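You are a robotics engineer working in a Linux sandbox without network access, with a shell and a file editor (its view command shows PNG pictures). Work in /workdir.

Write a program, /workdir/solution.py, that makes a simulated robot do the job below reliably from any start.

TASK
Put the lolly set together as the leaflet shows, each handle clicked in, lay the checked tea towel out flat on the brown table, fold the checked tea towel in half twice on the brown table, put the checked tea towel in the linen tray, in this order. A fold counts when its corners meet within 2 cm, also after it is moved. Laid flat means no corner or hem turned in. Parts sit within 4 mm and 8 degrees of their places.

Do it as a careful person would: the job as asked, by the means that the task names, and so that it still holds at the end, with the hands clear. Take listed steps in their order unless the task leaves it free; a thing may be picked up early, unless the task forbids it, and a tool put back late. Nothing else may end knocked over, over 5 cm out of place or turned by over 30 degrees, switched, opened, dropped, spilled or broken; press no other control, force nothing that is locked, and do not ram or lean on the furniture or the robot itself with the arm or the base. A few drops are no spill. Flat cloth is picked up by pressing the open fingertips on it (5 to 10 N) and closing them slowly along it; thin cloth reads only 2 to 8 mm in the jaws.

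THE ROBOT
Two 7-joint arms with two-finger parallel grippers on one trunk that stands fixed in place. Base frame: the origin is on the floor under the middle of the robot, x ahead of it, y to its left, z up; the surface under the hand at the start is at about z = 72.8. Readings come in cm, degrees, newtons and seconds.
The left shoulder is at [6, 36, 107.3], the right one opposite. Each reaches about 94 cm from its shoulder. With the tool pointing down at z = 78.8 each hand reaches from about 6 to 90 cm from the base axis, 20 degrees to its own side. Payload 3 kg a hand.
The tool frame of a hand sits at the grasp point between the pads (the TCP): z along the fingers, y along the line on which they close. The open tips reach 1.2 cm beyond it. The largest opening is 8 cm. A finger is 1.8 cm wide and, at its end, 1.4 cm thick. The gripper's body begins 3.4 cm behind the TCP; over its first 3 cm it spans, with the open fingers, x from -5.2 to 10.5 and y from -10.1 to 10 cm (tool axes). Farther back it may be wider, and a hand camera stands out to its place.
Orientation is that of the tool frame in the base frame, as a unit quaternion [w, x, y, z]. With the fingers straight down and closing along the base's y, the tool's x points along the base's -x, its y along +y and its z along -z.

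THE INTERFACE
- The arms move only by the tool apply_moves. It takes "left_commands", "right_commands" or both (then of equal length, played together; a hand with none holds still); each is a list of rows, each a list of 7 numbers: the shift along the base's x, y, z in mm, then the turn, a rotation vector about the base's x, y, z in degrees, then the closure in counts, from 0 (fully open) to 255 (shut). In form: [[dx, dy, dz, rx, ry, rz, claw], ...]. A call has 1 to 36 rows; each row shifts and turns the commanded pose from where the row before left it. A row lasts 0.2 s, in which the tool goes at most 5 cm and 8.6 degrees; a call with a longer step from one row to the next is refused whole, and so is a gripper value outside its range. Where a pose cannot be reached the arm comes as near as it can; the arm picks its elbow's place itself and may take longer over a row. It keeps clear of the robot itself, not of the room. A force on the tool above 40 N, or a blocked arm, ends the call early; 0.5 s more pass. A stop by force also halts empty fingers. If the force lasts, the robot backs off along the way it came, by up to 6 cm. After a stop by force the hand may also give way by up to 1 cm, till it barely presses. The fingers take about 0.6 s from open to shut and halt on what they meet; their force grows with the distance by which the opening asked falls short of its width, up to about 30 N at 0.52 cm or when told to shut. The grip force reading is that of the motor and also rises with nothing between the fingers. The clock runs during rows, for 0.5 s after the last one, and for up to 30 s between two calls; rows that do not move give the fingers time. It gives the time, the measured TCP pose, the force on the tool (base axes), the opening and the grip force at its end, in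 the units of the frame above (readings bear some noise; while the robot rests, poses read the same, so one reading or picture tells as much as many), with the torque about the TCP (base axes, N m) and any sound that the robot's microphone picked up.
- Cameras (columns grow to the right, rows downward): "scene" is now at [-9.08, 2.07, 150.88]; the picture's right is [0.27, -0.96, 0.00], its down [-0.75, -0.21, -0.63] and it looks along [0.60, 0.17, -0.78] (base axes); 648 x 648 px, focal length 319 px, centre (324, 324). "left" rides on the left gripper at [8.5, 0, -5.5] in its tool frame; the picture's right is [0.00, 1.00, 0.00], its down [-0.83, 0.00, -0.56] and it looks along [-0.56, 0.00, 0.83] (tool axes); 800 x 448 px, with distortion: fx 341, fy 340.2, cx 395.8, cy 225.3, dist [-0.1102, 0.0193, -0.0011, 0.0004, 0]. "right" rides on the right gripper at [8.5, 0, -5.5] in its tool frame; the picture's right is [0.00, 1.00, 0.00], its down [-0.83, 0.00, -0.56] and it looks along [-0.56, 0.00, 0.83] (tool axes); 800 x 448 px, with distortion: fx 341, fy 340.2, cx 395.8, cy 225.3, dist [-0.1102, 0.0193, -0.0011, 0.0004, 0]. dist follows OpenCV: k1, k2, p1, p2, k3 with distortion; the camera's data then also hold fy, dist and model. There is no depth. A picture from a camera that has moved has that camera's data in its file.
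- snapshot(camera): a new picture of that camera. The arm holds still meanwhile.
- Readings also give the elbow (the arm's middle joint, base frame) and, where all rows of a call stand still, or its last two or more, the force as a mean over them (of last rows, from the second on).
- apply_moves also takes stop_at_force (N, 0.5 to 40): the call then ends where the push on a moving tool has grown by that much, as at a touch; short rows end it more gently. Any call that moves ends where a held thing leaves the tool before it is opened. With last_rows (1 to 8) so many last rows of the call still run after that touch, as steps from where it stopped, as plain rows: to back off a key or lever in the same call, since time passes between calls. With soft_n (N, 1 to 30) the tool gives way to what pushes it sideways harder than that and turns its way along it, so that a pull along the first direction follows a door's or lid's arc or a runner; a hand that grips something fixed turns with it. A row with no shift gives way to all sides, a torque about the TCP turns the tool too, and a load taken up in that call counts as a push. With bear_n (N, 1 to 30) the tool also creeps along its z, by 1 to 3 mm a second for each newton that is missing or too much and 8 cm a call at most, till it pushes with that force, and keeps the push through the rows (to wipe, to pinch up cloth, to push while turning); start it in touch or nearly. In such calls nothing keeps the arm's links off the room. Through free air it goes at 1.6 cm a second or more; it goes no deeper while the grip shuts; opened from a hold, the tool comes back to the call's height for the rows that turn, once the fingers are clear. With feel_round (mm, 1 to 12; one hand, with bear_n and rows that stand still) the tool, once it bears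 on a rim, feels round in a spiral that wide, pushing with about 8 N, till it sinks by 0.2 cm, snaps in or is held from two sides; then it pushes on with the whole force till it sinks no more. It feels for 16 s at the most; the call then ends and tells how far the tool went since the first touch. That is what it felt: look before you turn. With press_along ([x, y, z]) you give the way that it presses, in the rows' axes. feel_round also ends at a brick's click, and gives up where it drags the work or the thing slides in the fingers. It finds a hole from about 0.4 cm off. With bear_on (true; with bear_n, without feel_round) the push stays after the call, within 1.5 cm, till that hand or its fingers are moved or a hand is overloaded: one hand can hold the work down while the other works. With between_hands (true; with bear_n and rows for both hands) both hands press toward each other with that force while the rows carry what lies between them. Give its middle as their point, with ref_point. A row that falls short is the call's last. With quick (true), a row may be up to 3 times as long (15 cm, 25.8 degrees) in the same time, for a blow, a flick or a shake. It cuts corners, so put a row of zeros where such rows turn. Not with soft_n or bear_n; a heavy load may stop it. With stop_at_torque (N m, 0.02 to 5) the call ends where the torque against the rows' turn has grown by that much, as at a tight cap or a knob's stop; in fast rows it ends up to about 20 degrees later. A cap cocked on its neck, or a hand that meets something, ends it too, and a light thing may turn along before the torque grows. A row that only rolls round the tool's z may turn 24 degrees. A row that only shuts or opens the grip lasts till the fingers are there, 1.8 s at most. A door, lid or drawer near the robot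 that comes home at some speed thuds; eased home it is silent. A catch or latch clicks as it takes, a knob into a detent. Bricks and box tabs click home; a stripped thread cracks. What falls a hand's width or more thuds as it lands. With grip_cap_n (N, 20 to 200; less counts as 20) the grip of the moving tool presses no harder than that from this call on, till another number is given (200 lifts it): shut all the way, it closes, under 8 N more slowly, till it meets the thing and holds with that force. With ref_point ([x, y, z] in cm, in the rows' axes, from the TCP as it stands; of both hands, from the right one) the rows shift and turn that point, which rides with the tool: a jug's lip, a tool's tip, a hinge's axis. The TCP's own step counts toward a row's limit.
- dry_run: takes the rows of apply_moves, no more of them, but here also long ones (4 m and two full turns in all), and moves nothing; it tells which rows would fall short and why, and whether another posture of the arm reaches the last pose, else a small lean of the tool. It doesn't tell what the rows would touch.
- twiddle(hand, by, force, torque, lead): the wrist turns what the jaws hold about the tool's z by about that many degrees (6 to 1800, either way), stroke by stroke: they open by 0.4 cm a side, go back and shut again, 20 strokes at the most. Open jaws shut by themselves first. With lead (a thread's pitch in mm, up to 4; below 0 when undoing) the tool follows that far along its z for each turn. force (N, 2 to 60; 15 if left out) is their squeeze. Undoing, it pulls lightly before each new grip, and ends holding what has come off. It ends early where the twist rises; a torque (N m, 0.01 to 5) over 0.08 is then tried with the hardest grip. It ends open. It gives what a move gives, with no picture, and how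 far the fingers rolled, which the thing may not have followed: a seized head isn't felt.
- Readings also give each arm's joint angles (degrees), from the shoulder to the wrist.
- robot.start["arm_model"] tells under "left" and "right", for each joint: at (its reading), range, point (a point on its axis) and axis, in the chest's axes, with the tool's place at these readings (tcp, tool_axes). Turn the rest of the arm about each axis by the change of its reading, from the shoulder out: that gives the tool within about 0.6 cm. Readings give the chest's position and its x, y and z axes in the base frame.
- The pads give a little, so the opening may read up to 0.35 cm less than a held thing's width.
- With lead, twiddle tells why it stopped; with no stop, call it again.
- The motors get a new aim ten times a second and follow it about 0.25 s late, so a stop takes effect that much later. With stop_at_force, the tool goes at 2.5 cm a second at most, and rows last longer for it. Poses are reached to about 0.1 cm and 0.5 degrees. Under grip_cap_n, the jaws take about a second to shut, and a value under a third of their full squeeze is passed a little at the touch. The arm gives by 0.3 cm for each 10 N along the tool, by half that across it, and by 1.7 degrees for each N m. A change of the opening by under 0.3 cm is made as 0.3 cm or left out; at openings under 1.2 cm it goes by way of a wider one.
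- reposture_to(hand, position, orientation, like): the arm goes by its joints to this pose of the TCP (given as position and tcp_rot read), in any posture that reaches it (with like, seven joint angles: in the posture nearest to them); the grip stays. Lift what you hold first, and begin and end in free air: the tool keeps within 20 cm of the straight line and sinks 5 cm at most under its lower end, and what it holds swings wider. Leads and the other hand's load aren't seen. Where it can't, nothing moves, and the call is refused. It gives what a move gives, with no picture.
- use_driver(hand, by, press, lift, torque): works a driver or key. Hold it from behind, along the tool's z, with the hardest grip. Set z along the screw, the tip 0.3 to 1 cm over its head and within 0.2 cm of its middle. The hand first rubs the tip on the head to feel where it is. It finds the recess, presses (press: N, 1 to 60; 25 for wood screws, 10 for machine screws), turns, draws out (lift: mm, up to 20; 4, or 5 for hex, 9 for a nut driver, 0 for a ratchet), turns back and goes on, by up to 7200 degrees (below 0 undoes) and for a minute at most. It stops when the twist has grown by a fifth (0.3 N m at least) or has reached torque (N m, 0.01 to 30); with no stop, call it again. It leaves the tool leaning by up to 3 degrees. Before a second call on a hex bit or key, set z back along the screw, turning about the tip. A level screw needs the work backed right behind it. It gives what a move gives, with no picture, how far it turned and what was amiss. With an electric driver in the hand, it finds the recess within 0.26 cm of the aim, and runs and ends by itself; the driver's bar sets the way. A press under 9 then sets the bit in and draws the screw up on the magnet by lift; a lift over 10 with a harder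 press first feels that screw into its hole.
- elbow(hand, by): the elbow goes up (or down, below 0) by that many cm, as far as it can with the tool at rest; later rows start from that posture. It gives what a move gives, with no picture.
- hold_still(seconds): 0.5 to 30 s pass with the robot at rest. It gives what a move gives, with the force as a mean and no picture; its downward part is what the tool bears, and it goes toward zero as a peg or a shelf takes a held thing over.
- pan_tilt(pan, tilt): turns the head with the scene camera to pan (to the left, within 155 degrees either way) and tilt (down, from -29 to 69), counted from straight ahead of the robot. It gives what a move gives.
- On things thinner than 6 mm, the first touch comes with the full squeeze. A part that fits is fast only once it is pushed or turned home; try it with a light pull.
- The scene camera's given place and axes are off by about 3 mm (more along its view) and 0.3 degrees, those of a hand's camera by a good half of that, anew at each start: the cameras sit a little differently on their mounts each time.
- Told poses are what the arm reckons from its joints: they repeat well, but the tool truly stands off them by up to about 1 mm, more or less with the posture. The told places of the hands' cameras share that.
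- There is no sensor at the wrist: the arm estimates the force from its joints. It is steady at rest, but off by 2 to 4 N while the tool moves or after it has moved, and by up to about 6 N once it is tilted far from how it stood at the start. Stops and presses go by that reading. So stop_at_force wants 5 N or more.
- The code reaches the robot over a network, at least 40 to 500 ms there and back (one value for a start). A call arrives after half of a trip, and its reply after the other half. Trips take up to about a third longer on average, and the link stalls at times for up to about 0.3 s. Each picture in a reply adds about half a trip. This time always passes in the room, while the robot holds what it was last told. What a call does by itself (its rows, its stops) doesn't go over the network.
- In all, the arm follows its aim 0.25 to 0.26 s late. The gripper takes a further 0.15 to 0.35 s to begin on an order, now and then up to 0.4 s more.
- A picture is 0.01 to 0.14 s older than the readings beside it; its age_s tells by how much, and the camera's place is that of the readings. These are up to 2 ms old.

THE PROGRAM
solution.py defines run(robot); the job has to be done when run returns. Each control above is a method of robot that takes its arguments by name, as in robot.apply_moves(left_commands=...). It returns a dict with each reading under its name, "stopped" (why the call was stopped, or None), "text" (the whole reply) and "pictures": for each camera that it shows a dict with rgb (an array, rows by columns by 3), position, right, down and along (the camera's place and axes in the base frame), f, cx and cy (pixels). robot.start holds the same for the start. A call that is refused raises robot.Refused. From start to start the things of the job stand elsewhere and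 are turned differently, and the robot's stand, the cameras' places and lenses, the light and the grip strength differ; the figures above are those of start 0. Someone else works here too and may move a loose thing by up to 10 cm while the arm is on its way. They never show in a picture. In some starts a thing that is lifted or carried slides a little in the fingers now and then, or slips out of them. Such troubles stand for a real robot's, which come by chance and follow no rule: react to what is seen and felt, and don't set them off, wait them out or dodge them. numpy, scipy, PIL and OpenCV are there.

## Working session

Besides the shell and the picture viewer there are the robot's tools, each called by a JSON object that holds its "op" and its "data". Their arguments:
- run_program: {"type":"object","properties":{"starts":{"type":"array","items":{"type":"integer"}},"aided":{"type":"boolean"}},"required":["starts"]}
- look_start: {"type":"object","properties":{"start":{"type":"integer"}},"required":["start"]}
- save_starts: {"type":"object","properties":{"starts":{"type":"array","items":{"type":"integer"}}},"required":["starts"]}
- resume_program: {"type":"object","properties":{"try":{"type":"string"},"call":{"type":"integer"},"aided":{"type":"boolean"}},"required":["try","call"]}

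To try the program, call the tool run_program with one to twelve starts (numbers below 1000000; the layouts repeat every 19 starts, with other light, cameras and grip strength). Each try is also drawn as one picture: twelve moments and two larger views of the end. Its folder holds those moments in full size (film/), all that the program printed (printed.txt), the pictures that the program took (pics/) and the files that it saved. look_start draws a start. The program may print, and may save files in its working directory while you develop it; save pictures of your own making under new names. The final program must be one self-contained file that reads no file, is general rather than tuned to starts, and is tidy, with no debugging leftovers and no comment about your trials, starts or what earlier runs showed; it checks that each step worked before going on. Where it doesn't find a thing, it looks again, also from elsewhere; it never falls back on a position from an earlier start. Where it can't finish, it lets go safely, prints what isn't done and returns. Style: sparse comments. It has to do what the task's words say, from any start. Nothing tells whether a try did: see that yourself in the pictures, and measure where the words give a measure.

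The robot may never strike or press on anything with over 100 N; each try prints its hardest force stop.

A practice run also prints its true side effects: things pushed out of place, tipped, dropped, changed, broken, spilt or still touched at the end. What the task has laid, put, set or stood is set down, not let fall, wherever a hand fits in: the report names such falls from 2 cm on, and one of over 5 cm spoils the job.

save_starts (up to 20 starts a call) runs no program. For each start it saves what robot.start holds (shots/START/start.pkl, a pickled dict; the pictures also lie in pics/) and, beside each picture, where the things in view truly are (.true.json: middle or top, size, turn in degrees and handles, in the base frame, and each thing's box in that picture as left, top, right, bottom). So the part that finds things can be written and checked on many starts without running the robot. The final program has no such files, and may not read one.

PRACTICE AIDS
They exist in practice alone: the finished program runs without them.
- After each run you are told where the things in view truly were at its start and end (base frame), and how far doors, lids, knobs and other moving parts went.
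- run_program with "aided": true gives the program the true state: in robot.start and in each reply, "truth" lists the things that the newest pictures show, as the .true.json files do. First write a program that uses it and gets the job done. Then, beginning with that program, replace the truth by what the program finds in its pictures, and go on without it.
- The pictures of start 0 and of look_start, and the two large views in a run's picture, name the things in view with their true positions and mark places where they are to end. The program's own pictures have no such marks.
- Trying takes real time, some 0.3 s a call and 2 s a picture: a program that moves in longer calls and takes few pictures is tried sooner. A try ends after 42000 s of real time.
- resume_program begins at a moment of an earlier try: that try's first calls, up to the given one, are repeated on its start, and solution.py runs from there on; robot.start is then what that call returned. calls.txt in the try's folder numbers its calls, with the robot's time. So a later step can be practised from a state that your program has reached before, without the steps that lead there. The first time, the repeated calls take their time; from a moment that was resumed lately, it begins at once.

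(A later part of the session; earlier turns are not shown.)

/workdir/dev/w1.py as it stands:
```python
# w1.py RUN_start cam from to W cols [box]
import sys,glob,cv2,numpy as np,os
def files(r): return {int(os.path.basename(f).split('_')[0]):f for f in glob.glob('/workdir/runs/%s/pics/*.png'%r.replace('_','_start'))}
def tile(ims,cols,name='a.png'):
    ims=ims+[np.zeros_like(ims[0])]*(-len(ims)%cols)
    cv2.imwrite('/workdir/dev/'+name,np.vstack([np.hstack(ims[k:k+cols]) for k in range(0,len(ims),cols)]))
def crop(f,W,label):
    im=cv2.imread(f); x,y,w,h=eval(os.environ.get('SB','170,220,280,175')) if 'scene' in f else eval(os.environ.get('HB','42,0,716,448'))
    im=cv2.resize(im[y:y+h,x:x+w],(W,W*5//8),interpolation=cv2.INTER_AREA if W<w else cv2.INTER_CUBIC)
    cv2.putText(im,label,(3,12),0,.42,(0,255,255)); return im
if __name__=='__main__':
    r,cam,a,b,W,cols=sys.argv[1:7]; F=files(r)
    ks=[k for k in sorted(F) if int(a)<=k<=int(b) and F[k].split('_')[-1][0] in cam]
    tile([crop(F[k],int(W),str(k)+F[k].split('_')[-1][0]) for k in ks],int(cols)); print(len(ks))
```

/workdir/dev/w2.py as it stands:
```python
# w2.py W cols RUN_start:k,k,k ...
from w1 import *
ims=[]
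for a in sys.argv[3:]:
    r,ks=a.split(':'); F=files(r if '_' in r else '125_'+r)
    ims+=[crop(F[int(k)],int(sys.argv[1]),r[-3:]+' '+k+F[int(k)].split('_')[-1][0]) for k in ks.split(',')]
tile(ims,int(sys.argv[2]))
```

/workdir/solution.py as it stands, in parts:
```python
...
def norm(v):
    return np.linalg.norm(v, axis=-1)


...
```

{"op": "run_program", "data": {"starts": [145,146,147,148,149,150,151,152,153,154,155,156]}}

```text
start 145: the program ran to its end; ended at 1599 s after 673 calls; force stops 1, the hardest at 40 N; side effects: none; picture: runs/130_start145/film.png
truly, at the start (base frame, cm): lolly stand middle [54.6, -48.9, 74.2], turned -92.0 degrees; filling funnel middle [46.9, -25.5, 74.8], turned -81.0 degrees; lolly mould middle [54.1, -29.7, 75.7], turned -94.0 degrees; lolly mould middle [42.5, -43.4, 75.7], turned -106.0 degrees; lolly mould middle [40.8, -54.7, 75.7], turned -67.0 degrees; lolly handle middle [49.8, -66.2, 73.7], turned 57.0 degrees; lolly handle middle [68.7, -27.7, 73.7], turned 33.0 degrees; lolly handle middle [71.3, -66.3, 73.7], turned -37.0 degrees; checked tea towel middle [65.9, -8.3, 74.3], its own corners [[58.9, -14.6, 72.2], [69.7, -19.7, 75.4], [72.1, 2.3, 72.2], [63.0, -4.1, 76.9]], 24% lying open; brown table top [78.6, -14.6, 72.1], turned -102.0 degrees; tray top [74.7, 31.3, 72.7], turned -121.0 degrees; drying block middle [67.5, -51.6, 73.6], turned -102.0 degrees
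truly, at the end (base frame, cm): lolly stand middle [52.7, -58.8, 74.2], turned -92.0 degrees; filling funnel middle [56.5, -58.9, 76.4], turned 41.0 degrees; lolly mould middle [51.3, -53.1, 76.5], turned 88.0 degrees; lolly mould middle [50.9, -64.3, 76.5], turned -92.0 degrees; lolly mould middle [51.1, -58.7, 76.5], turned 88.0 degrees; lolly handle middle [51.1, -58.7, 79.4], turned -91.0 degrees; lolly handle middle [51.3, -53.1, 79.4], turned -92.0 degrees; lolly handle middle [50.9, -64.3, 79.4], turned -92.0 degrees; checked tea towel middle [75.2, 32.3, 73.1], its own corners [[81.4, 18.5, 72.8], [81.6, 18.8, 74.2], [81.0, 18.7, 73.3], [81.2, 18.9, 73.1]], 26% lying open; brown table top [78.6, -14.6, 72.1], turned -102.0 degrees; tray top [74.8, 31.3, 72.7], turned -121.0 degrees
Looking at the lolly set again after 482 s, as a handle has to be put down where there is more room.

start 146: the program ran to its end; ended at 5332 s after 2014 calls; force stops 13, the hardest at 42 N; side effects: none; picture: runs/130_start146/film.png
truly, at the start (base frame, cm): lolly stand middle [63.2, -24.7, 76.0], turned -84.0 degrees; filling funnel middle [46.2, -9.8, 76.6], turned -95.0 degrees; lolly mould middle [55.9, -9.8, 77.5], turned -90.0 degrees; lolly mould middle [51.9, -18.6, 77.5], turned -96.0 degrees; lolly mould middle [50.9, -37.4, 77.5], turned -78.0 degrees; lolly handle middle [54.1, 0.1, 75.5], turned 65.0 degrees; lolly handle middle [62.6, -42.0, 75.5], turned 114.0 degrees; lolly handle middle [68.7, -7.9, 75.5], turned 146.0 degrees; checked tea towel middle [65.1, 17.1, 76.0], its own corners [[56.9, 12.7, 73.9], [64.3, 4.2, 75.2], [75.3, 28.1, 73.9], [60.7, 28.8, 74.0]], 25% lying open; brown table top [74.2, 15.3, 73.9],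 turned -84.0 degrees; tray top [60.6, 60.0, 74.5], turned -95.0 degrees; drying block middle [75.0, -23.3, 75.4], turned -84.0 degrees; lolly set leaflet middle [95.6, -16.6, 87.1], turned -72.0 degrees; linen tray middle [60.6, 60.0, 75.6], turned -95.0 degrees
truly, at the end (base frame, cm): lolly stand middle [65.1, -32.6, 76.0], turned -83.0 degrees; filling funnel middle [68.8, -32.2, 78.2], turned -139.0 degrees; lolly mould middle [64.2, -38.3, 78.3], turned -83.0 degrees; lolly mould middle [62.8, -27.3, 78.3], turned -83.0 degrees; lolly mould middle [63.5, -32.9, 78.3], turned -83.0 degrees; lolly handle middle [63.5, -32.9, 81.2], turned 98.0 degrees; lolly handle middle [64.2, -38.3, 81.2], turned -83.0 degrees; lolly handle middle [62.8, -27.3, 81.2], turned 97.0 degrees; checked tea towel middle [60.0, 14.1, 74.1], its own corners [[40.6, 38.1, 75.2], [73.8, 38.8, 73.9], [79.5, -10.4, 74.4], [44.7, -11.8, 73.9]], 96% lying open; brown table top [74.2, 15.3, 73.9], turned -84.0 degrees; tray top [60.6, 60.0, 74.5], turned -95.0 degrees
Taking up the towel again after 1153 s, as the towel does not come to lie flat.
Taking up the towel again after 1543 s, as the towel does not come to lie flat.
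Taking up the towel again after 1850 s, as the towel does not come to lie flat.
Taking up the towel again after 2161 s, as the towel does not come to lie flat.
Taking up the towel again after 2471 s, as the towel does not come to lie flat.
Taking up the towel again after 2856 s, as the towel does not come to lie flat.
Taking up the towel again after 3151 s, as the towel does not come to lie flat.
Taking up the towel again after 3465 s, as the towel does not come to lie flat.
Taking up the towel again after 3906 s, as the towel does not come to lie flat.
Taking up the towel again after 4099 s, as the towel has not opened out.
Taking up the towel again after 4278 s, as the towel has not opened out.
Taking up the towel again after 4792 s, as the first fold is askew.
Taking up the towel again after 5320 s, as the towel does not come to lie flat.
Not done: the towel, as no attempt ended with it folded in the tray.

start 147: the program ran to its end; ended at 2521 s after 993 calls; force stops 1, the hardest at 40 N; side effects: none; picture: runs/130_start147/film.png
truly, at the start (base frame, cm): lolly stand middle [58.5, -27.6, 75.2], turned -8.0 degrees; filling funnel middle [40.2, -34.3, 75.8], turned -103.0 degrees; lolly mould middle [39.8, -43.5, 76.7], turned -91.0 degrees; lolly mould middle [40.7, -50.5, 76.7], turned -103.0 degrees; lolly mould middle [39.1, -59.0, 76.7], turned -77.0 degrees; lolly handle middle [49.8, -37.3, 74.7], turned 17.0 degrees; lolly handle middle [48.4, -57.4, 74.7], turned 69.0 degrees; lolly handle middle [63.2, -71.5, 74.7], turned -68.0 degrees; checked tea towel middle [69.2, -8.5, 75.2], its own corners [[61.9, -11.6, 73.2], [72.9, -20.7, 74.4], [77.8, 1.1, 73.3], [65.4, -0.4, 77.7]], 22% lying open; brown table top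 [75.1, -16.3, 73.1], turned -101.0 degrees; tray top [73.9, 26.2, 73.7], turned -111.0 degrees; drying block middle [64.2, -53.4, 74.6], turned -101.0 degrees; linen tray middle [73.9, 26.2, 74.8], turned -111.0 degrees
truly, at the end (base frame, cm): lolly stand middle [46.6, -55.5, 75.2], turned -7.0 degrees; filling funnel middle [47.1, -51.8, 77.4], turned 109.0 degrees; lolly mould middle [51.9, -57.8, 77.5], turned -7.0 degrees; lolly mould middle [46.4, -57.1, 77.5], turned 173.0 degrees; lolly mould middle [40.8, -56.4, 77.5], turned -7.0 degrees; lolly handle middle [51.9, -57.8, 80.4], turned -7.0 degrees; lolly handle middle [40.8, -56.4, 80.4], turned -7.0 degrees; lolly handle middle [46.4, -57.1, 80.4], turned -7.0 degrees; checked tea towel middle [74.5, 27.1, 74.1], its own corners [[81.7, 14.5, 74.1], [82.9, 14.9, 74.1], [83.3, 14.8, 74.6], [83.6, 15.2, 73.8]], 26% lying open; brown table top [75.1, -16.3, 73.1], turned -101.0 degrees; tray top [73.8, 26.2, 73.7], turned -111.0 degrees
Looking at the lolly set again after 483 s, as a handle has to be put down where there is more room.
Taking up the towel again after 1144 s, as the towel does not come to lie flat.
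Taking up the towel again after 1597 s, as the first fold is askew.

start 148: the program ran to its end; ended at 2636 s after 989 calls; force stops 4, the hardest at 40 N; side effects: none; picture: runs/130_start148/film.png
truly, at the start (base frame, cm): lolly stand middle [47.1, -23.0, 75.3], turned -114.0 degrees; filling funnel middle [38.4, -4.0, 75.9], turned -112.0 degrees; lolly mould middle [37.1, -18.6, 76.8], turned -105.0 degrees; lolly mould middle [40.6, -37.8, 76.8], turned -118.0 degrees; lolly mould middle [32.4, -22.4, 76.8], turned -111.0 degrees; lolly handle middle [53.3, -8.5, 74.8], turned 177.0 degrees; lolly handle middle [66.8, -16.5, 74.8], turned 101.0 degrees; lolly handle middle [56.1, -46.2, 74.8], turned -44.0 degrees; checked tea towel middle [64.9, 13.5, 75.3], its own corners [[57.5, 6.6, 73.3], [69.0, 0.0, 76.4], [72.4, 24.8, 73.3], [57.8, 29.0, 73.3]], 29% lying open; brown table top [70.6, 5.6, 73.2], turned -103.0 degrees; tray top [65.2, 46.9, 73.8], turned -88.0 degrees; drying block middle [58.3, -31.1, 74.7], turned -103.0 degrees; lolly set leaflet middle [81.9, -32.2, 86.5], turned -104.0 degrees
truly, at the end (base frame, cm): lolly stand middle [45.1, -39.1, 75.3], turned -113.0 degrees; filling funnel middle [48.5, -40.7, 77.5], turned -125.0 degrees; lolly mould middle [43.6, -38.5, 77.6], turned 67.0 degrees; lolly mould middle [45.8, -33.4, 77.6], turned 67.0 degrees; lolly mould middle [41.4, -43.6, 77.6], turned -113.0 degrees; lolly handle middle [41.4, -43.6, 80.5], turned 67.0 degrees; lolly handle middle [43.6, -38.5, 80.5], turned 67.0 degrees; lolly handle middle [45.8, -33.4, 80.5], turned 67.0 degrees; checked tea towel middle [64.8, 45.9, 74.2], its own corners [[52.6, 54.6, 74.4], [52.3, 54.2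, 74.4], [52.0, 53.9, 74.9], [52.2, 53.5, 73.9]], 26% lying open; brown table top [70.6, 5.6, 73.2], turned -103.0 degrees; tray top [65.2, 46.9, 73.8], turned -88.0 degrees
Looking at the lolly set again after 261 s, as the mould is not to be seen in the left hand.
Looking at the lolly set again after 589 s, as a handle has to be put down where there is more room.
Looking at the lolly set again after 652 s, as a handle has to be put down where there is more room.
Taking up the towel again after 1302 s, as the towel has not opened out.
Taking up the towel again after 1490 s, as the towel has not opened out.
Taking up the towel again after 1735 s, as the towel has not opened out.

start 149: the program ran to its end; ended at 3502 s after 1227 calls; force stops 0; side effects: none; picture: runs/130_start149/film.png
truly, at the start (base frame, cm): 
truly, at the end (base frame, cm): lolly stand middle [49.4, -36.7, 74.6], turned 84.0 degrees; filling funnel middle [45.5, -36.4, 76.8], turned -151.0 degrees; lolly mould middle [51.5, -31.3, 76.9], turned 84.0 degrees; lolly mould middle [50.4, -42.4, 76.9], turned -96.0 degrees; lolly mould middle [51.0, -36.9, 76.9], turned 84.0 degrees; lolly handle middle [51.0, -36.9, 79.9], turned 84.0 degrees; lolly handle middle [51.5, -31.3, 79.9], turned 84.0 degrees; lolly handle middle [50.4, -42.4, 79.9], turned 84.0 degrees; checked tea towel middle [83.9, 43.8, 73.6], its own corners [[95.8, 52.2, 73.2], [97.1, 50.9, 73.4], [97.0, 50.8, 74.7], [97.1, 50.7, 73.2]], 26% lying open; brown table top [84.7, 5.3, 72.6], turned -105.0 degrees; tray top [83.7, 45.0, 73.1], turned -94.0 degrees
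Looking at the lolly set again after 411 s, as a handle has to be put down where there is more room.
Looking at the lolly set again after 562 s, as a handle has to be put down where there is more room.
Looking at the lolly set again after 720 s, as a funnel is not where it was.
Taking up the towel again after 1697 s, as a corner of the towel is not where it should be.
Taking up the towel again after 2521 s, as a corner of the towel is not where it should be.

start 150: the program ran to its end; ended at 1807 s after 728 calls; force stops 2, the hardest at 40 N; side effects: none; picture: runs/130_start150/film.png
truly, at the start (base frame, cm): 
truly, at the end (base frame, cm): lolly stand middle [64.0, -28.7, 74.6], turned -83.0 degrees; filling funnel middle [67.7, -28.2, 76.8], turned -146.0 degrees; lolly mould middle [61.7, -23.4, 76.9], turned 97.0 degrees; lolly mould middle [63.1, -34.4, 76.9], turned -83.0 degrees; lolly mould middle [62.4, -28.9, 76.9], turned -83.0 degrees; lolly handle middle [63.1, -34.4, 79.8], turned 97.0 degrees; lolly handle middle [61.7, -23.4, 79.8], turned 97.0 degrees; lolly handle middle [62.4, -28.9, 79.8], turned 97.0 degrees; checked tea towel middle [54.5, 59.4, 73.5], its own corners [[63.4, 71.5, 74.1], [63.4, 71.4, 73.2], [61.7, 71.6, 73.6], [63.0, 71.5, 73.8]], 26% lying open; brown table top [71.2, 21.7, 72.5], turned -81.0 degrees; tray top [53.8, 60.2, 73.1], turned -69.0 degrees
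Looking at the lolly set again after 394 s, as a handle has to be put down where there is more room.
Looking at the lolly set again after 556 s, as the handle is not to be seen in the right hand.

start 151: the program ran to its end; ended at 1791 s after 706 calls; force stops 1, the hardest at 45 N; side effects: none; picture: runs/130_start151/film.png
truly, at the start (base frame, cm): 
truly, at the end (base frame, cm): lolly stand middle [42.0, -61.4, 74.6], turned -12.0 degrees; filling funnel middle [42.7, -57.7, 76.8], turned 86.0 degrees; lolly mould middle [36.2, -61.8, 76.9], turned 168.0 degrees; lolly mould middle [47.1, -64.1, 76.9], turned -12.0 degrees; lolly mould middle [41.6, -62.9, 76.9], turned -12.0 degrees; lolly handle middle [47.1, -64.1, 79.8], turned -12.0 degrees; lolly handle middle [41.6, -62.9, 79.8], turned -12.0 degrees; lolly handle middle [36.2, -61.8, 79.8], turned -12.0 degrees; checked tea towel middle [66.5, 21.1, 73.5], its own corners [[55.5, 31.0, 74.0], [55.6, 30.8, 73.4], [54.8, 30.9, 73.2], [54.8, 30.5, 74.2]], 26% lying open; brown table top [71.2, -17.7, 72.5], turned -101.0 degrees; tray top [66.6, 22.2, 73.1], turned -95.0 degrees
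Looking at the lolly set again after 422 s, as a handle has to be put down where there is more room.
Looking at the lolly set again after 572 s, as a handle has to be put down where there is more room.

start 152: the program ran to its end; ended at 1730 s after 706 calls; force stops 0; side effects: none; picture: runs/130_start152/film.png
truly, at the start (base frame, cm): 
truly, at the end (base frame, cm): lolly stand middle [55.7, -26.7, 74.6], turned -73.0 degrees; filling funnel middle [59.4, -25.6, 76.8], turned -88.0 degrees; lolly mould middle [55.8, -32.5, 76.9], turned -73.0 degrees; lolly mould middle [52.5, -21.8, 76.9], turned -73.0 degrees; lolly mould middle [54.1, -27.2, 76.9], turned -73.0 degrees; lolly handle middle [54.1, -27.2, 79.8], turned 107.0 degrees; lolly handle middle [55.8, -32.5, 79.8], turned 107.0 degrees; lolly handle middle [52.5, -21.8, 79.8], turned 107.0 degrees; checked tea towel middle [52.1, 66.3, 73.5], its own corners [[44.0, 54.1, 73.3], [43.1, 54.4, 73.4], [43.0, 54.3, 74.3], [42.8, 54.8, 73.2]], 26% lying open; brown table top [66.5, 24.2, 72.5], turned -80.0 degrees; tray top [52.6, 65.5, 73.1], turned -72.0 degrees
Looking at the lolly set again after 576 s, as a move was stopped: stopped in row 14 (right hand): the held thing left the tool; the commanded pose is now the measured one.
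Looking at the lolly set again after 655 s, as the funnel is not to be seen in the right hand.

start 153: the program ran to its end; ended at 1607 s after 688 calls; force stops 3, the hardest at 50 N; side effects: none; picture: runs/130_start153/film.png
truly, at the start (base frame, cm): 
truly, at the end (base frame, cm): lolly stand middle [47.3, -34.9, 74.5], turned -87.0 degrees; filling funnel middle [51.0, -34.7, 76.7], turned 33.0 degrees; lolly mould middle [45.5, -29.4, 76.8], turned 92.0 degrees; lolly mould middle [45.7, -35.0, 76.8], turned 93.0 degrees; lolly mould middle [46.0, -40.5, 76.8], turned 92.0 degrees; lolly handle middle [45.7, -35.0, 79.7], turned 93.0 degrees; lolly handle middle [46.0, -40.5, 79.7], turned 92.0 degrees; lolly handle middle [45.5, -29.4, 79.7], turned 93.0 degrees; checked tea towel middle [63.0, 56.1, 73.4], its own corners [[49.5, 62.5, 73.1], [49.0, 62.1, 73.6], [49.4, 62.5, 73.4], [50.3, 62.8, 73.3]], 26% lying open; brown table top [69.0, 10.5, 72.4], turned -99.0 degrees; tray top [63.0, 57.0, 73.0], turned -80.0 degrees
Looking at the lolly set again after 576 s, as a move was stopped: stopped in row 5 (right hand): the force on the tool passed its limit at 50 N (the readings are from after the stop); the commanded pose is now the measured one.

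start 154: the program ran to its end; ended at 1961 s after 781 calls; force stops 4, the hardest at 44 N; side effects: none; picture: runs/130_start154/film.png
truly, at the start (base frame, cm): 
truly, at the end (base frame, cm): lolly stand middle [56.7, -46.3, 75.2], turned -78.0 degrees; filling funnel middle [60.4, -45.5, 77.4], turned 59.0 degrees; lolly mould middle [56.3, -52.1, 77.5], turned -78.0 degrees; lolly mould middle [55.1, -46.6, 77.5], turned 102.0 degrees; lolly mould middle [54.0, -41.2, 77.5], turned 102.0 degrees; lolly handle middle [56.3, -52.1, 80.5], turned -78.0 degrees; lolly handle middle [54.0, -41.2, 80.5], turned 101.0 degrees; lolly handle middle [55.1, -46.6, 80.5], turned -78.0 degrees; checked tea towel middle [57.4, 47.2, 74.2], its own corners [[42.5, 45.4, 74.4], [42.7, 45.5, 73.8], [43.0, 44.0, 74.2], [42.7, 44.8, 74.3]], 26% lying open; brown table top [71.7, 3.5, 73.1], turned -88.0 degrees; tray top [57.2, 46.2, 73.7], turned -116.0 degrees
Looking at the lolly set again after 372 s, as a move was stopped: stopped in row 23 (right hand): the held thing left the tool; the commanded pose is now the measured one.
Looking at the lolly set again after 508 s, as a handle has to be put down where there is more room.
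Looking at the lolly set again after 565 s, as a move was stopped: stopped in row 9 (right hand): the held thing left the tool; the commanded pose is now the measured one.
Looking at the lolly set again after 613 s, as a move was stopped: stopped in row 31 (right hand): the held thing left the tool; the commanded pose is now the measured one.
Looking at the lolly set again after 773 s, as no handle lay where a hand gets round it.

start 155: the program ran to its end; ended at 1546 s after 653 calls; force stops 0; side effects: none; picture: runs/130_start155/film.png
truly, at the start (base frame, cm): lolly stand middle [63.0, -27.6, 74.3], turned -85.0 degrees; filling funnel middle [51.0, -14.8, 74.9], turned -75.0 degrees; lolly mould middle [49.4, -27.3, 75.8], turned -84.0 degrees; lolly mould middle [51.5, -33.3, 75.8], turned -75.0 degrees; lolly mould middle [51.5, -40.9, 75.8], turned -77.0 degrees; lolly handle middle [61.5, -1.7, 73.8], turned 158.0 degrees; lolly handle middle [60.4, -46.5, 73.8], turned 132.0 degrees; lolly handle middle [71.0, -12.3, 73.8], turned -178.0 degrees; checked tea towel middle [54.2, 15.1, 74.4], its own corners [[47.0, 10.7, 73.1], [54.8, 3.4, 72.3], [64.9, 24.5, 72.3], [46.8, 21.0, 74.8]], 21% lying open; brown table top [71.8, 11.7, 72.2], turned -79.0 degrees; tray top [53.4, 56.0, 72.8], turned -96.0 degrees; drying block middle [75.9, -26.7, 73.7], turned -79.0 degrees
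truly, at the end (base frame, cm): lolly stand middle [63.0, -35.5, 74.3], turned -86.0 degrees; filling funnel middle [66.8, -35.2, 76.5], turned 172.0 degrees; lolly mould middle [61.0, -30.0, 76.6], turned -86.0 degrees; lolly mould middle [61.4, -35.6, 76.6], turned 94.0 degrees; lolly mould middle [61.8, -41.2, 76.6], turned -86.0 degrees; lolly handle middle [61.0, -30.0, 79.5], turned 94.0 degrees; lolly handle middle [61.8, -41.2, 79.5], turned -86.0 degrees; lolly handle middle [61.4, -35.6, 79.5], turned 94.0 degrees; checked tea towel middle [53.8, 57.1, 73.2], its own corners [[40.5, 50.0, 73.2], [40.7, 50.0, 73.6], [41.1, 49.6, 73.5], [41.5, 49.2, 73.5]], 26% lying open; brown table top [71.8, 11.7, 72.2], turned -79.0 degrees; tray top [53.7, 56.0, 72.8], turned -96.0 degrees

start 156: the program ran to its end; ended at 1681 s after 688 calls; force stops 1, the hardest at 40 N; side effects: none; picture: runs/130_start156/film.png
truly, at the start (base frame, cm): 
truly, at the end (base frame, cm): lolly stand middle [43.8, -45.9, 75.7], turned 141.0 degrees; filling funnel middle [41.4, -48.9, 77.9], turned 176.0 degrees; lolly mould middle [44.8, -44.7, 78.0], turned -39.0 degrees; lolly mould middle [40.5, -41.2, 78.0], turned -39.0 degrees; lolly mould middle [49.2, -48.2, 78.0], turned -39.0 degrees; lolly handle middle [44.8, -44.7, 80.9], turned -39.0 degrees; lolly handle middle [49.2, -48.2, 80.9], turned -39.0 degrees; lolly handle middle [40.5, -41.2, 80.9], turned -39.0 degrees; checked tea towel middle [69.4, 37.2, 74.6], its own corners [[57.3, 45.8, 74.8], [57.5, 45.9, 74.7], [57.3, 45.9, 74.5], [57.1, 45.6, 74.9]], 26% lying open; brown table top [72.4, -1.0, 73.6], turned -103.0 degrees; tray top [69.9, 38.2, 74.2], turned -90.0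 degrees
Looking at the lolly set again after 558 s, as a funnel is not where it was.
Looking at the lolly set again after 729 s, as a stand is not where it was.
```

```bash
cd /workdir; cmp solution.py old/solution_127.py && echo same; ls runs | grep -E '^12[6-9]|^13'| tr '\n' ' '; stat -c '%y' runs/130_start146/printed.txt; cat > dev/cd.py <<'EOF'
import numpy as np
C={145:[[81.4, 18.5, 72.8], [81.6, 18.8, 74.2], [81.0, 18.7, 73.3], [81.2, 18.9, 73.1]],
147:[[81.7, 14.5, 74.1], [82.9, 14.9, 74.1], [83.3, 14.8, 74.6], [83.6, 15.2, 73.8]],
148:[[52.6, 54.6, 74.4], [52.3, 54.2, 74.4], [52.0, 53.9, 74.9], [52.2, 53.5, 73.9]],
149:[[95.8, 52.2, 73.2], [97.1, 50.9, 73.4], [97.0, 50.8, 74.7], [97.1, 50.7, 73.2]],
150:[[63.4, 71.5, 74.1], [63.4, 71.4, 73.2], [61.7, 71.6, 73.6], [63.0, 71.5, 73.8]],
151:[[55.5, 31.0, 74.0], [55.6, 30.8, 73.4], [54.8, 30.9, 73.2], [54.8, 30.5, 74.2]],
152:[[44.0, 54.1, 73.3], [43.1, 54.4, 73.4], [43.0, 54.3, 74.3], [42.8, 54.8, 73.2]],
153:[[49.5, 62.5, 73.1], [49.0, 62.1, 73.6], [49.4, 62.5, 73.4], [50.3, 62.8, 73.3]],
154:[[42.5, 45.4, 74.4], [42.7, 45.5, 73.8], [43.0, 44.0, 74.2], [42.7, 44.8, 74.3]],
155:[[40.5, 50.0, 73.2], [40.7, 50.0, 73.6], [41.1, 49.6, 73.5], [41.5, 49.2, 73.5]],
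156:[[57.3, 45.8, 74.8], [57.5, 45.9, 74.7], [57.3, 45.9, 74.5], [57.1, 45.6, 74.9]]}
for k,c in C.items():
    c=np.array(c); d=c[:,None]-c
    print(k,'3D %.2f'%np.linalg.norm(d,axis=-1).max(),'level %.2f'%np.linalg.norm(d[...,:2],axis=-1).max())
EOF
echo; python3 dev/cd.py; for s in 146 147 148 149; do echo $s $(ls runs/130_start$s/pics | grep png | sort -n | awk -F_ '$1>430 && $1<1500{printf "%s%s ",$1,substr($2,1,1)}'); done
```

```text
same
126_start142 130_start145 130_start146 130_start147 130_start148 130_start149 130_start150 130_start151 130_start152 130_start153 130_start154 130_start155 130_start156 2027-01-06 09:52:11.935003573 +0000

145 3D 1.45 level 0.61
147 3D 2.05 level 2.02
148 3D 1.27 level 1.17
149 3D 2.38 level 1.98
150 3D 1.77 level 1.71
151 3D 1.17 level 0.86
152 3D 1.43 level 1.39
153 3D 1.51 level 1.48
154 3D 1.58 level 1.53
155 3D 1.32 level 1.28
156 3D 0.54 level 0.50
146 434l 461s 463l 472r 497s 499l 504r 531s 533l 538r 542l 545s 547l 556r 581s 583l 591r 615s 617l 621r 648s 650l 655r 681s 683l 688r 692l 695s 697l 706r 729s 731l 740r 764s 766l 770r 797s 799l 804r 808l 811s 813l 822r 847s 849l 857r 880s 882l 886r 912s 914l 919r 923l 926s 928l 937r 961s 963l 972r 995s 997l 1001r 1028s 1030l 1035r 1039l 1042s 1045l 1053s 1056s 1059r 1072s 1076l 1099s 1101l 1109r 1132s 1134l 1138r 1165s 1167l 1172r 1176l 1179s 1181l 1190r 1215s 1217l 1225r 1248s 1251l 1255r 1280s 1282l 1287r 1291l 1294s 1296l 1305r 1329s 1331l 1339r 1362s 1364l 1368r 1395s 1397l 1402r 1406l 1409s 1411l 1420s 1423s 1427r 1440s 1443s 1446l 1459s 1463l 1482s 1484l 1492r
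147 432s 434s 436l 451s 455r 480s 482l 490r 514s 517l 521r 547s 549l 552r 555l 558s 560l 569r 596s 599l 609l 617r 641s 644l 648r 676s 680l 684r 689l 693r 716l 721r 725l 728s 730r 738s 742s 744l 757s 760s 762r 776s 779s 782l 794s 796s 798r 812s 816r 840s 842l 851r 874s 877l 881r 906s 908l 911r 914l 918r 938l 942r 945l 946r 976l 977r 979l 980r 982l 983r 987l 988r 990l 991r 1006l 1014l 1035l 1036r 1040l 1050l
148 435r 437r 440r 443r 445r 452r 454r 456r 460l 478s 480r 488s 491s 494l 510s 513s 516r 531s 535s 538l 552s 556r 582s 584l 587s 590l 598s 601s 603r 617s 621l 648s 650l 653s 655l 665s 667s 670r 682s 684s 686l 701s 705l 728s 730l 733s 735l 743s 746s 749r 763s 767l 793s 795l 804r 828s 831l 836r 850s 853l 858r 884s 887l 892r 896l 900r 923l 928r 931l 932r 963l 964r 967l 968r 970l 971r 975l 976r 980l 981r 998l 1006l 1029l 1030r 1033l 1043l
149 432r 435r 437r 439r 441r 443r 445r 452r 454r 457r 459r 461r 465l 483s 485l 493s 497s 499r 512s 514s 516l 529s 533l 558s 560l 568r 592s 594l 597r 624s 626l 629r 632l 635r 664l 668r 672l 673r 705l 712l 715s 717r 725s 729s 731l 745s 748s 750r 764s 769l 793s 795l 803r 826s 829l 833r 859s 861l 866r 891s 893l 896r 899l 902r 929l 932r 936l 937r 967l 968r 975l 978s 980l 988s 992s 994r 1007s 1010s 1012l 1026s 1030l 1040l 1064s 1066l 1074r 1097s 1100l 1104r 1130s 1132l 1137r 1141l 1145r 1171l 1174r 1178l 1179r 1208l 1209r 1211l 1212r 1214l 1215r 1219l 1220r 1224l 1225r 1242l 1251l 1273l 1274r 1277l 1289l
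```

{"op": "save_starts", "data": {"starts": [146]}}

```text
shots/146: start.pkl, pics/000_scene.true.json, pics/000_right.true.json, pics/000_left.true.json
```

```bash
cd /workdir/dev; python3 w2.py 380 4 130_146:531,533,538,499,681,683,688,617,797,799,804,766,912,914,919,882,1165,1167,1172,1134 130_149:672,673,936,937; python3 - <<'EOF'
import cv2,numpy as np
ims=[]
for s in range(145,157):
    im=cv2.imread(f'/workdir/runs/130_start{s}/film.png')[660:885,140:500]; im=cv2.resize(im,(384,240)); cv2.putText(im,str(s),(3,14),0,.5,(0,0,255)); ims.append(im)
cv2.imwrite('b.png',np.vstack([np.hstack(ims[k:k+4]) for k in (0,4,8)]))
EOF
```

```text
(no output)
```

View /workdir/dev/a.png

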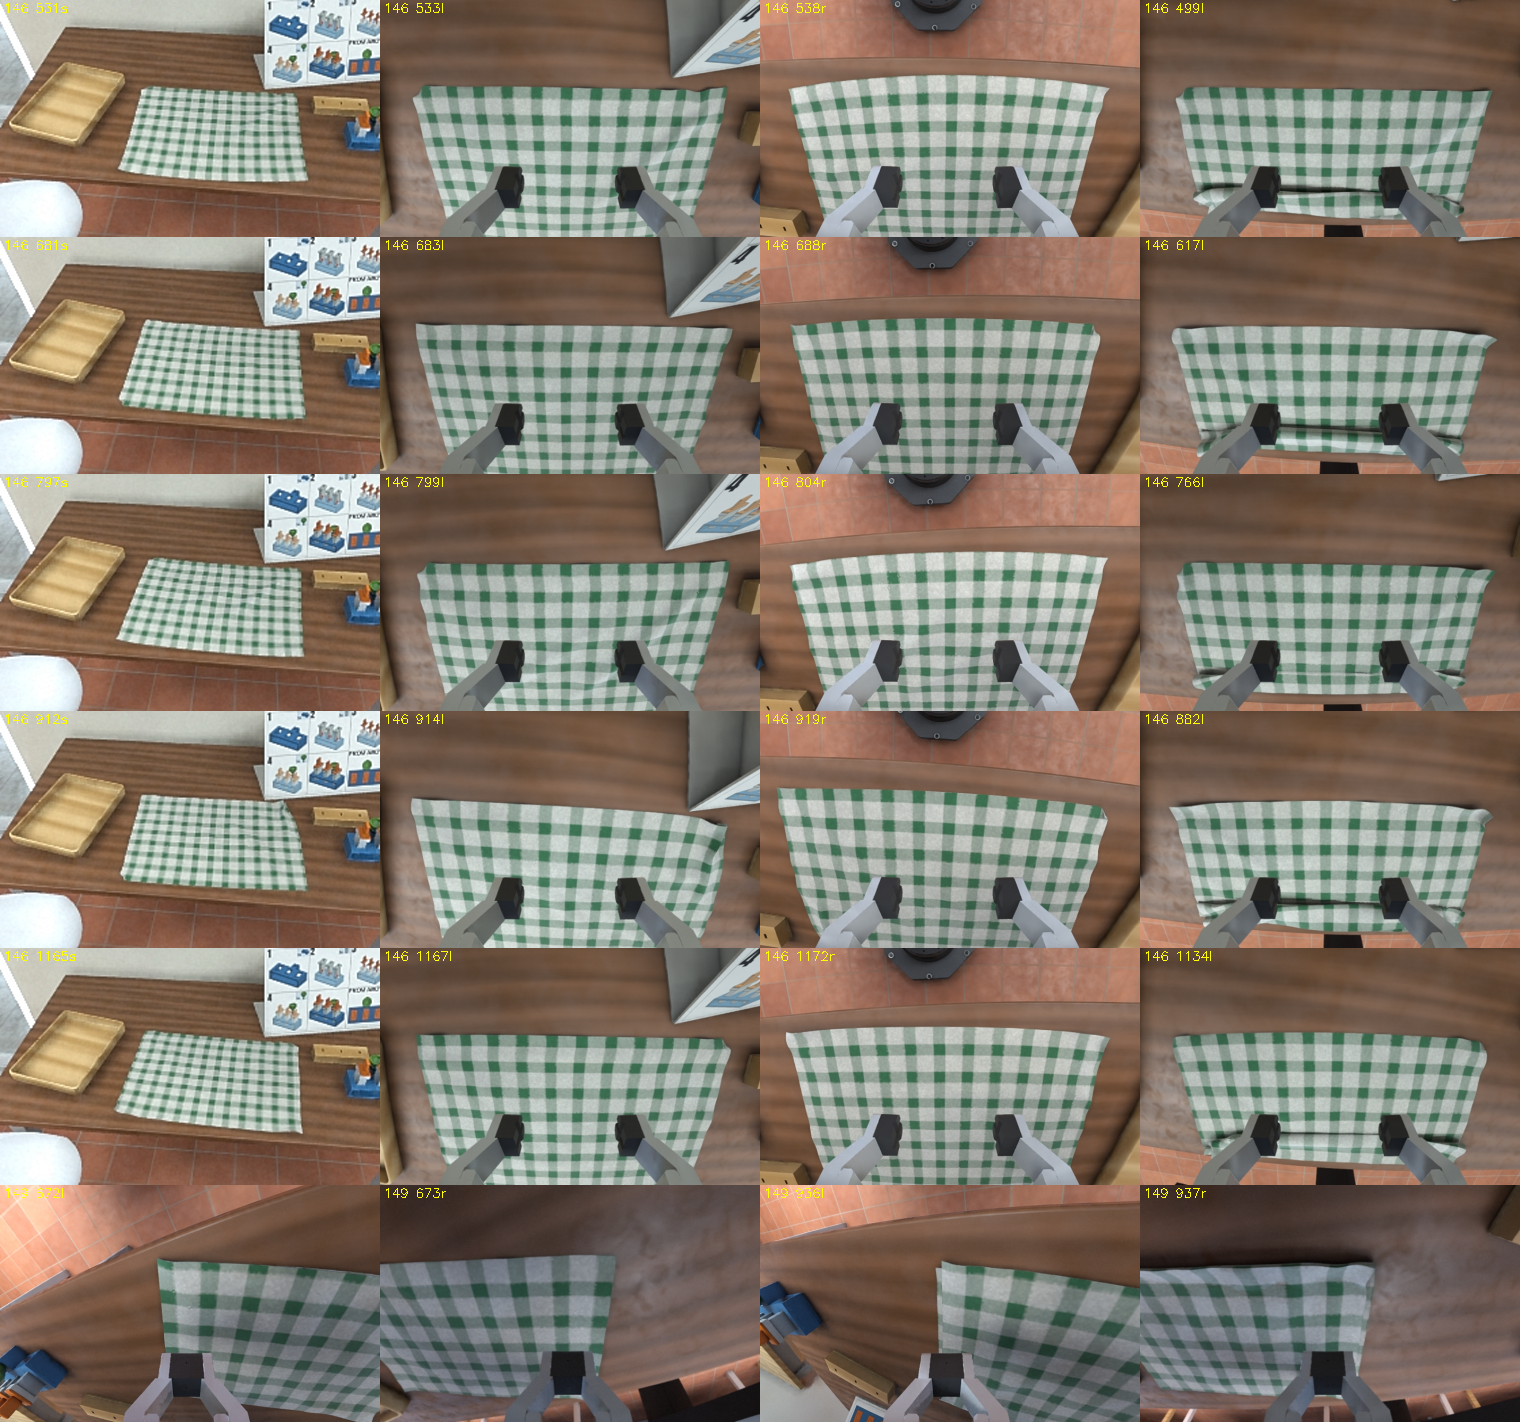

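View /workdir/dev/b.png

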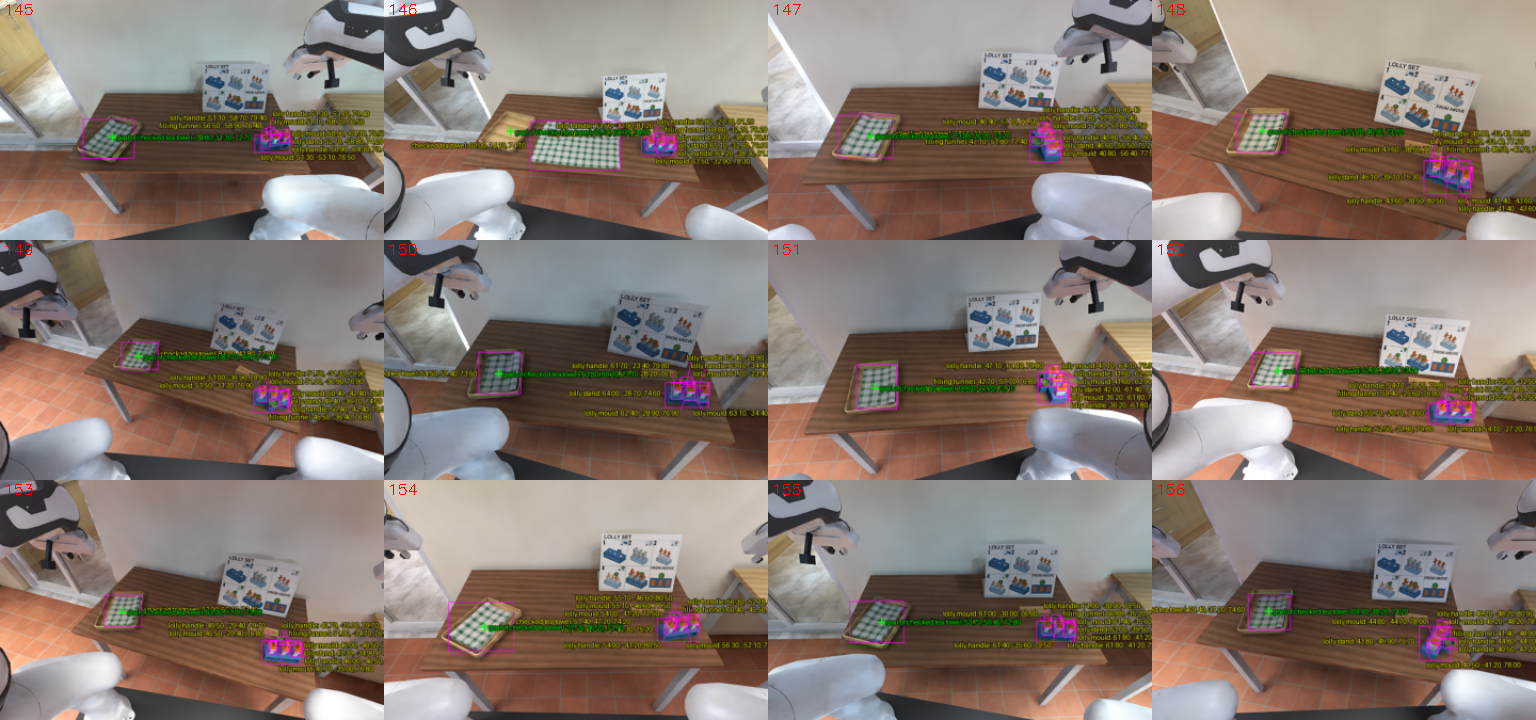

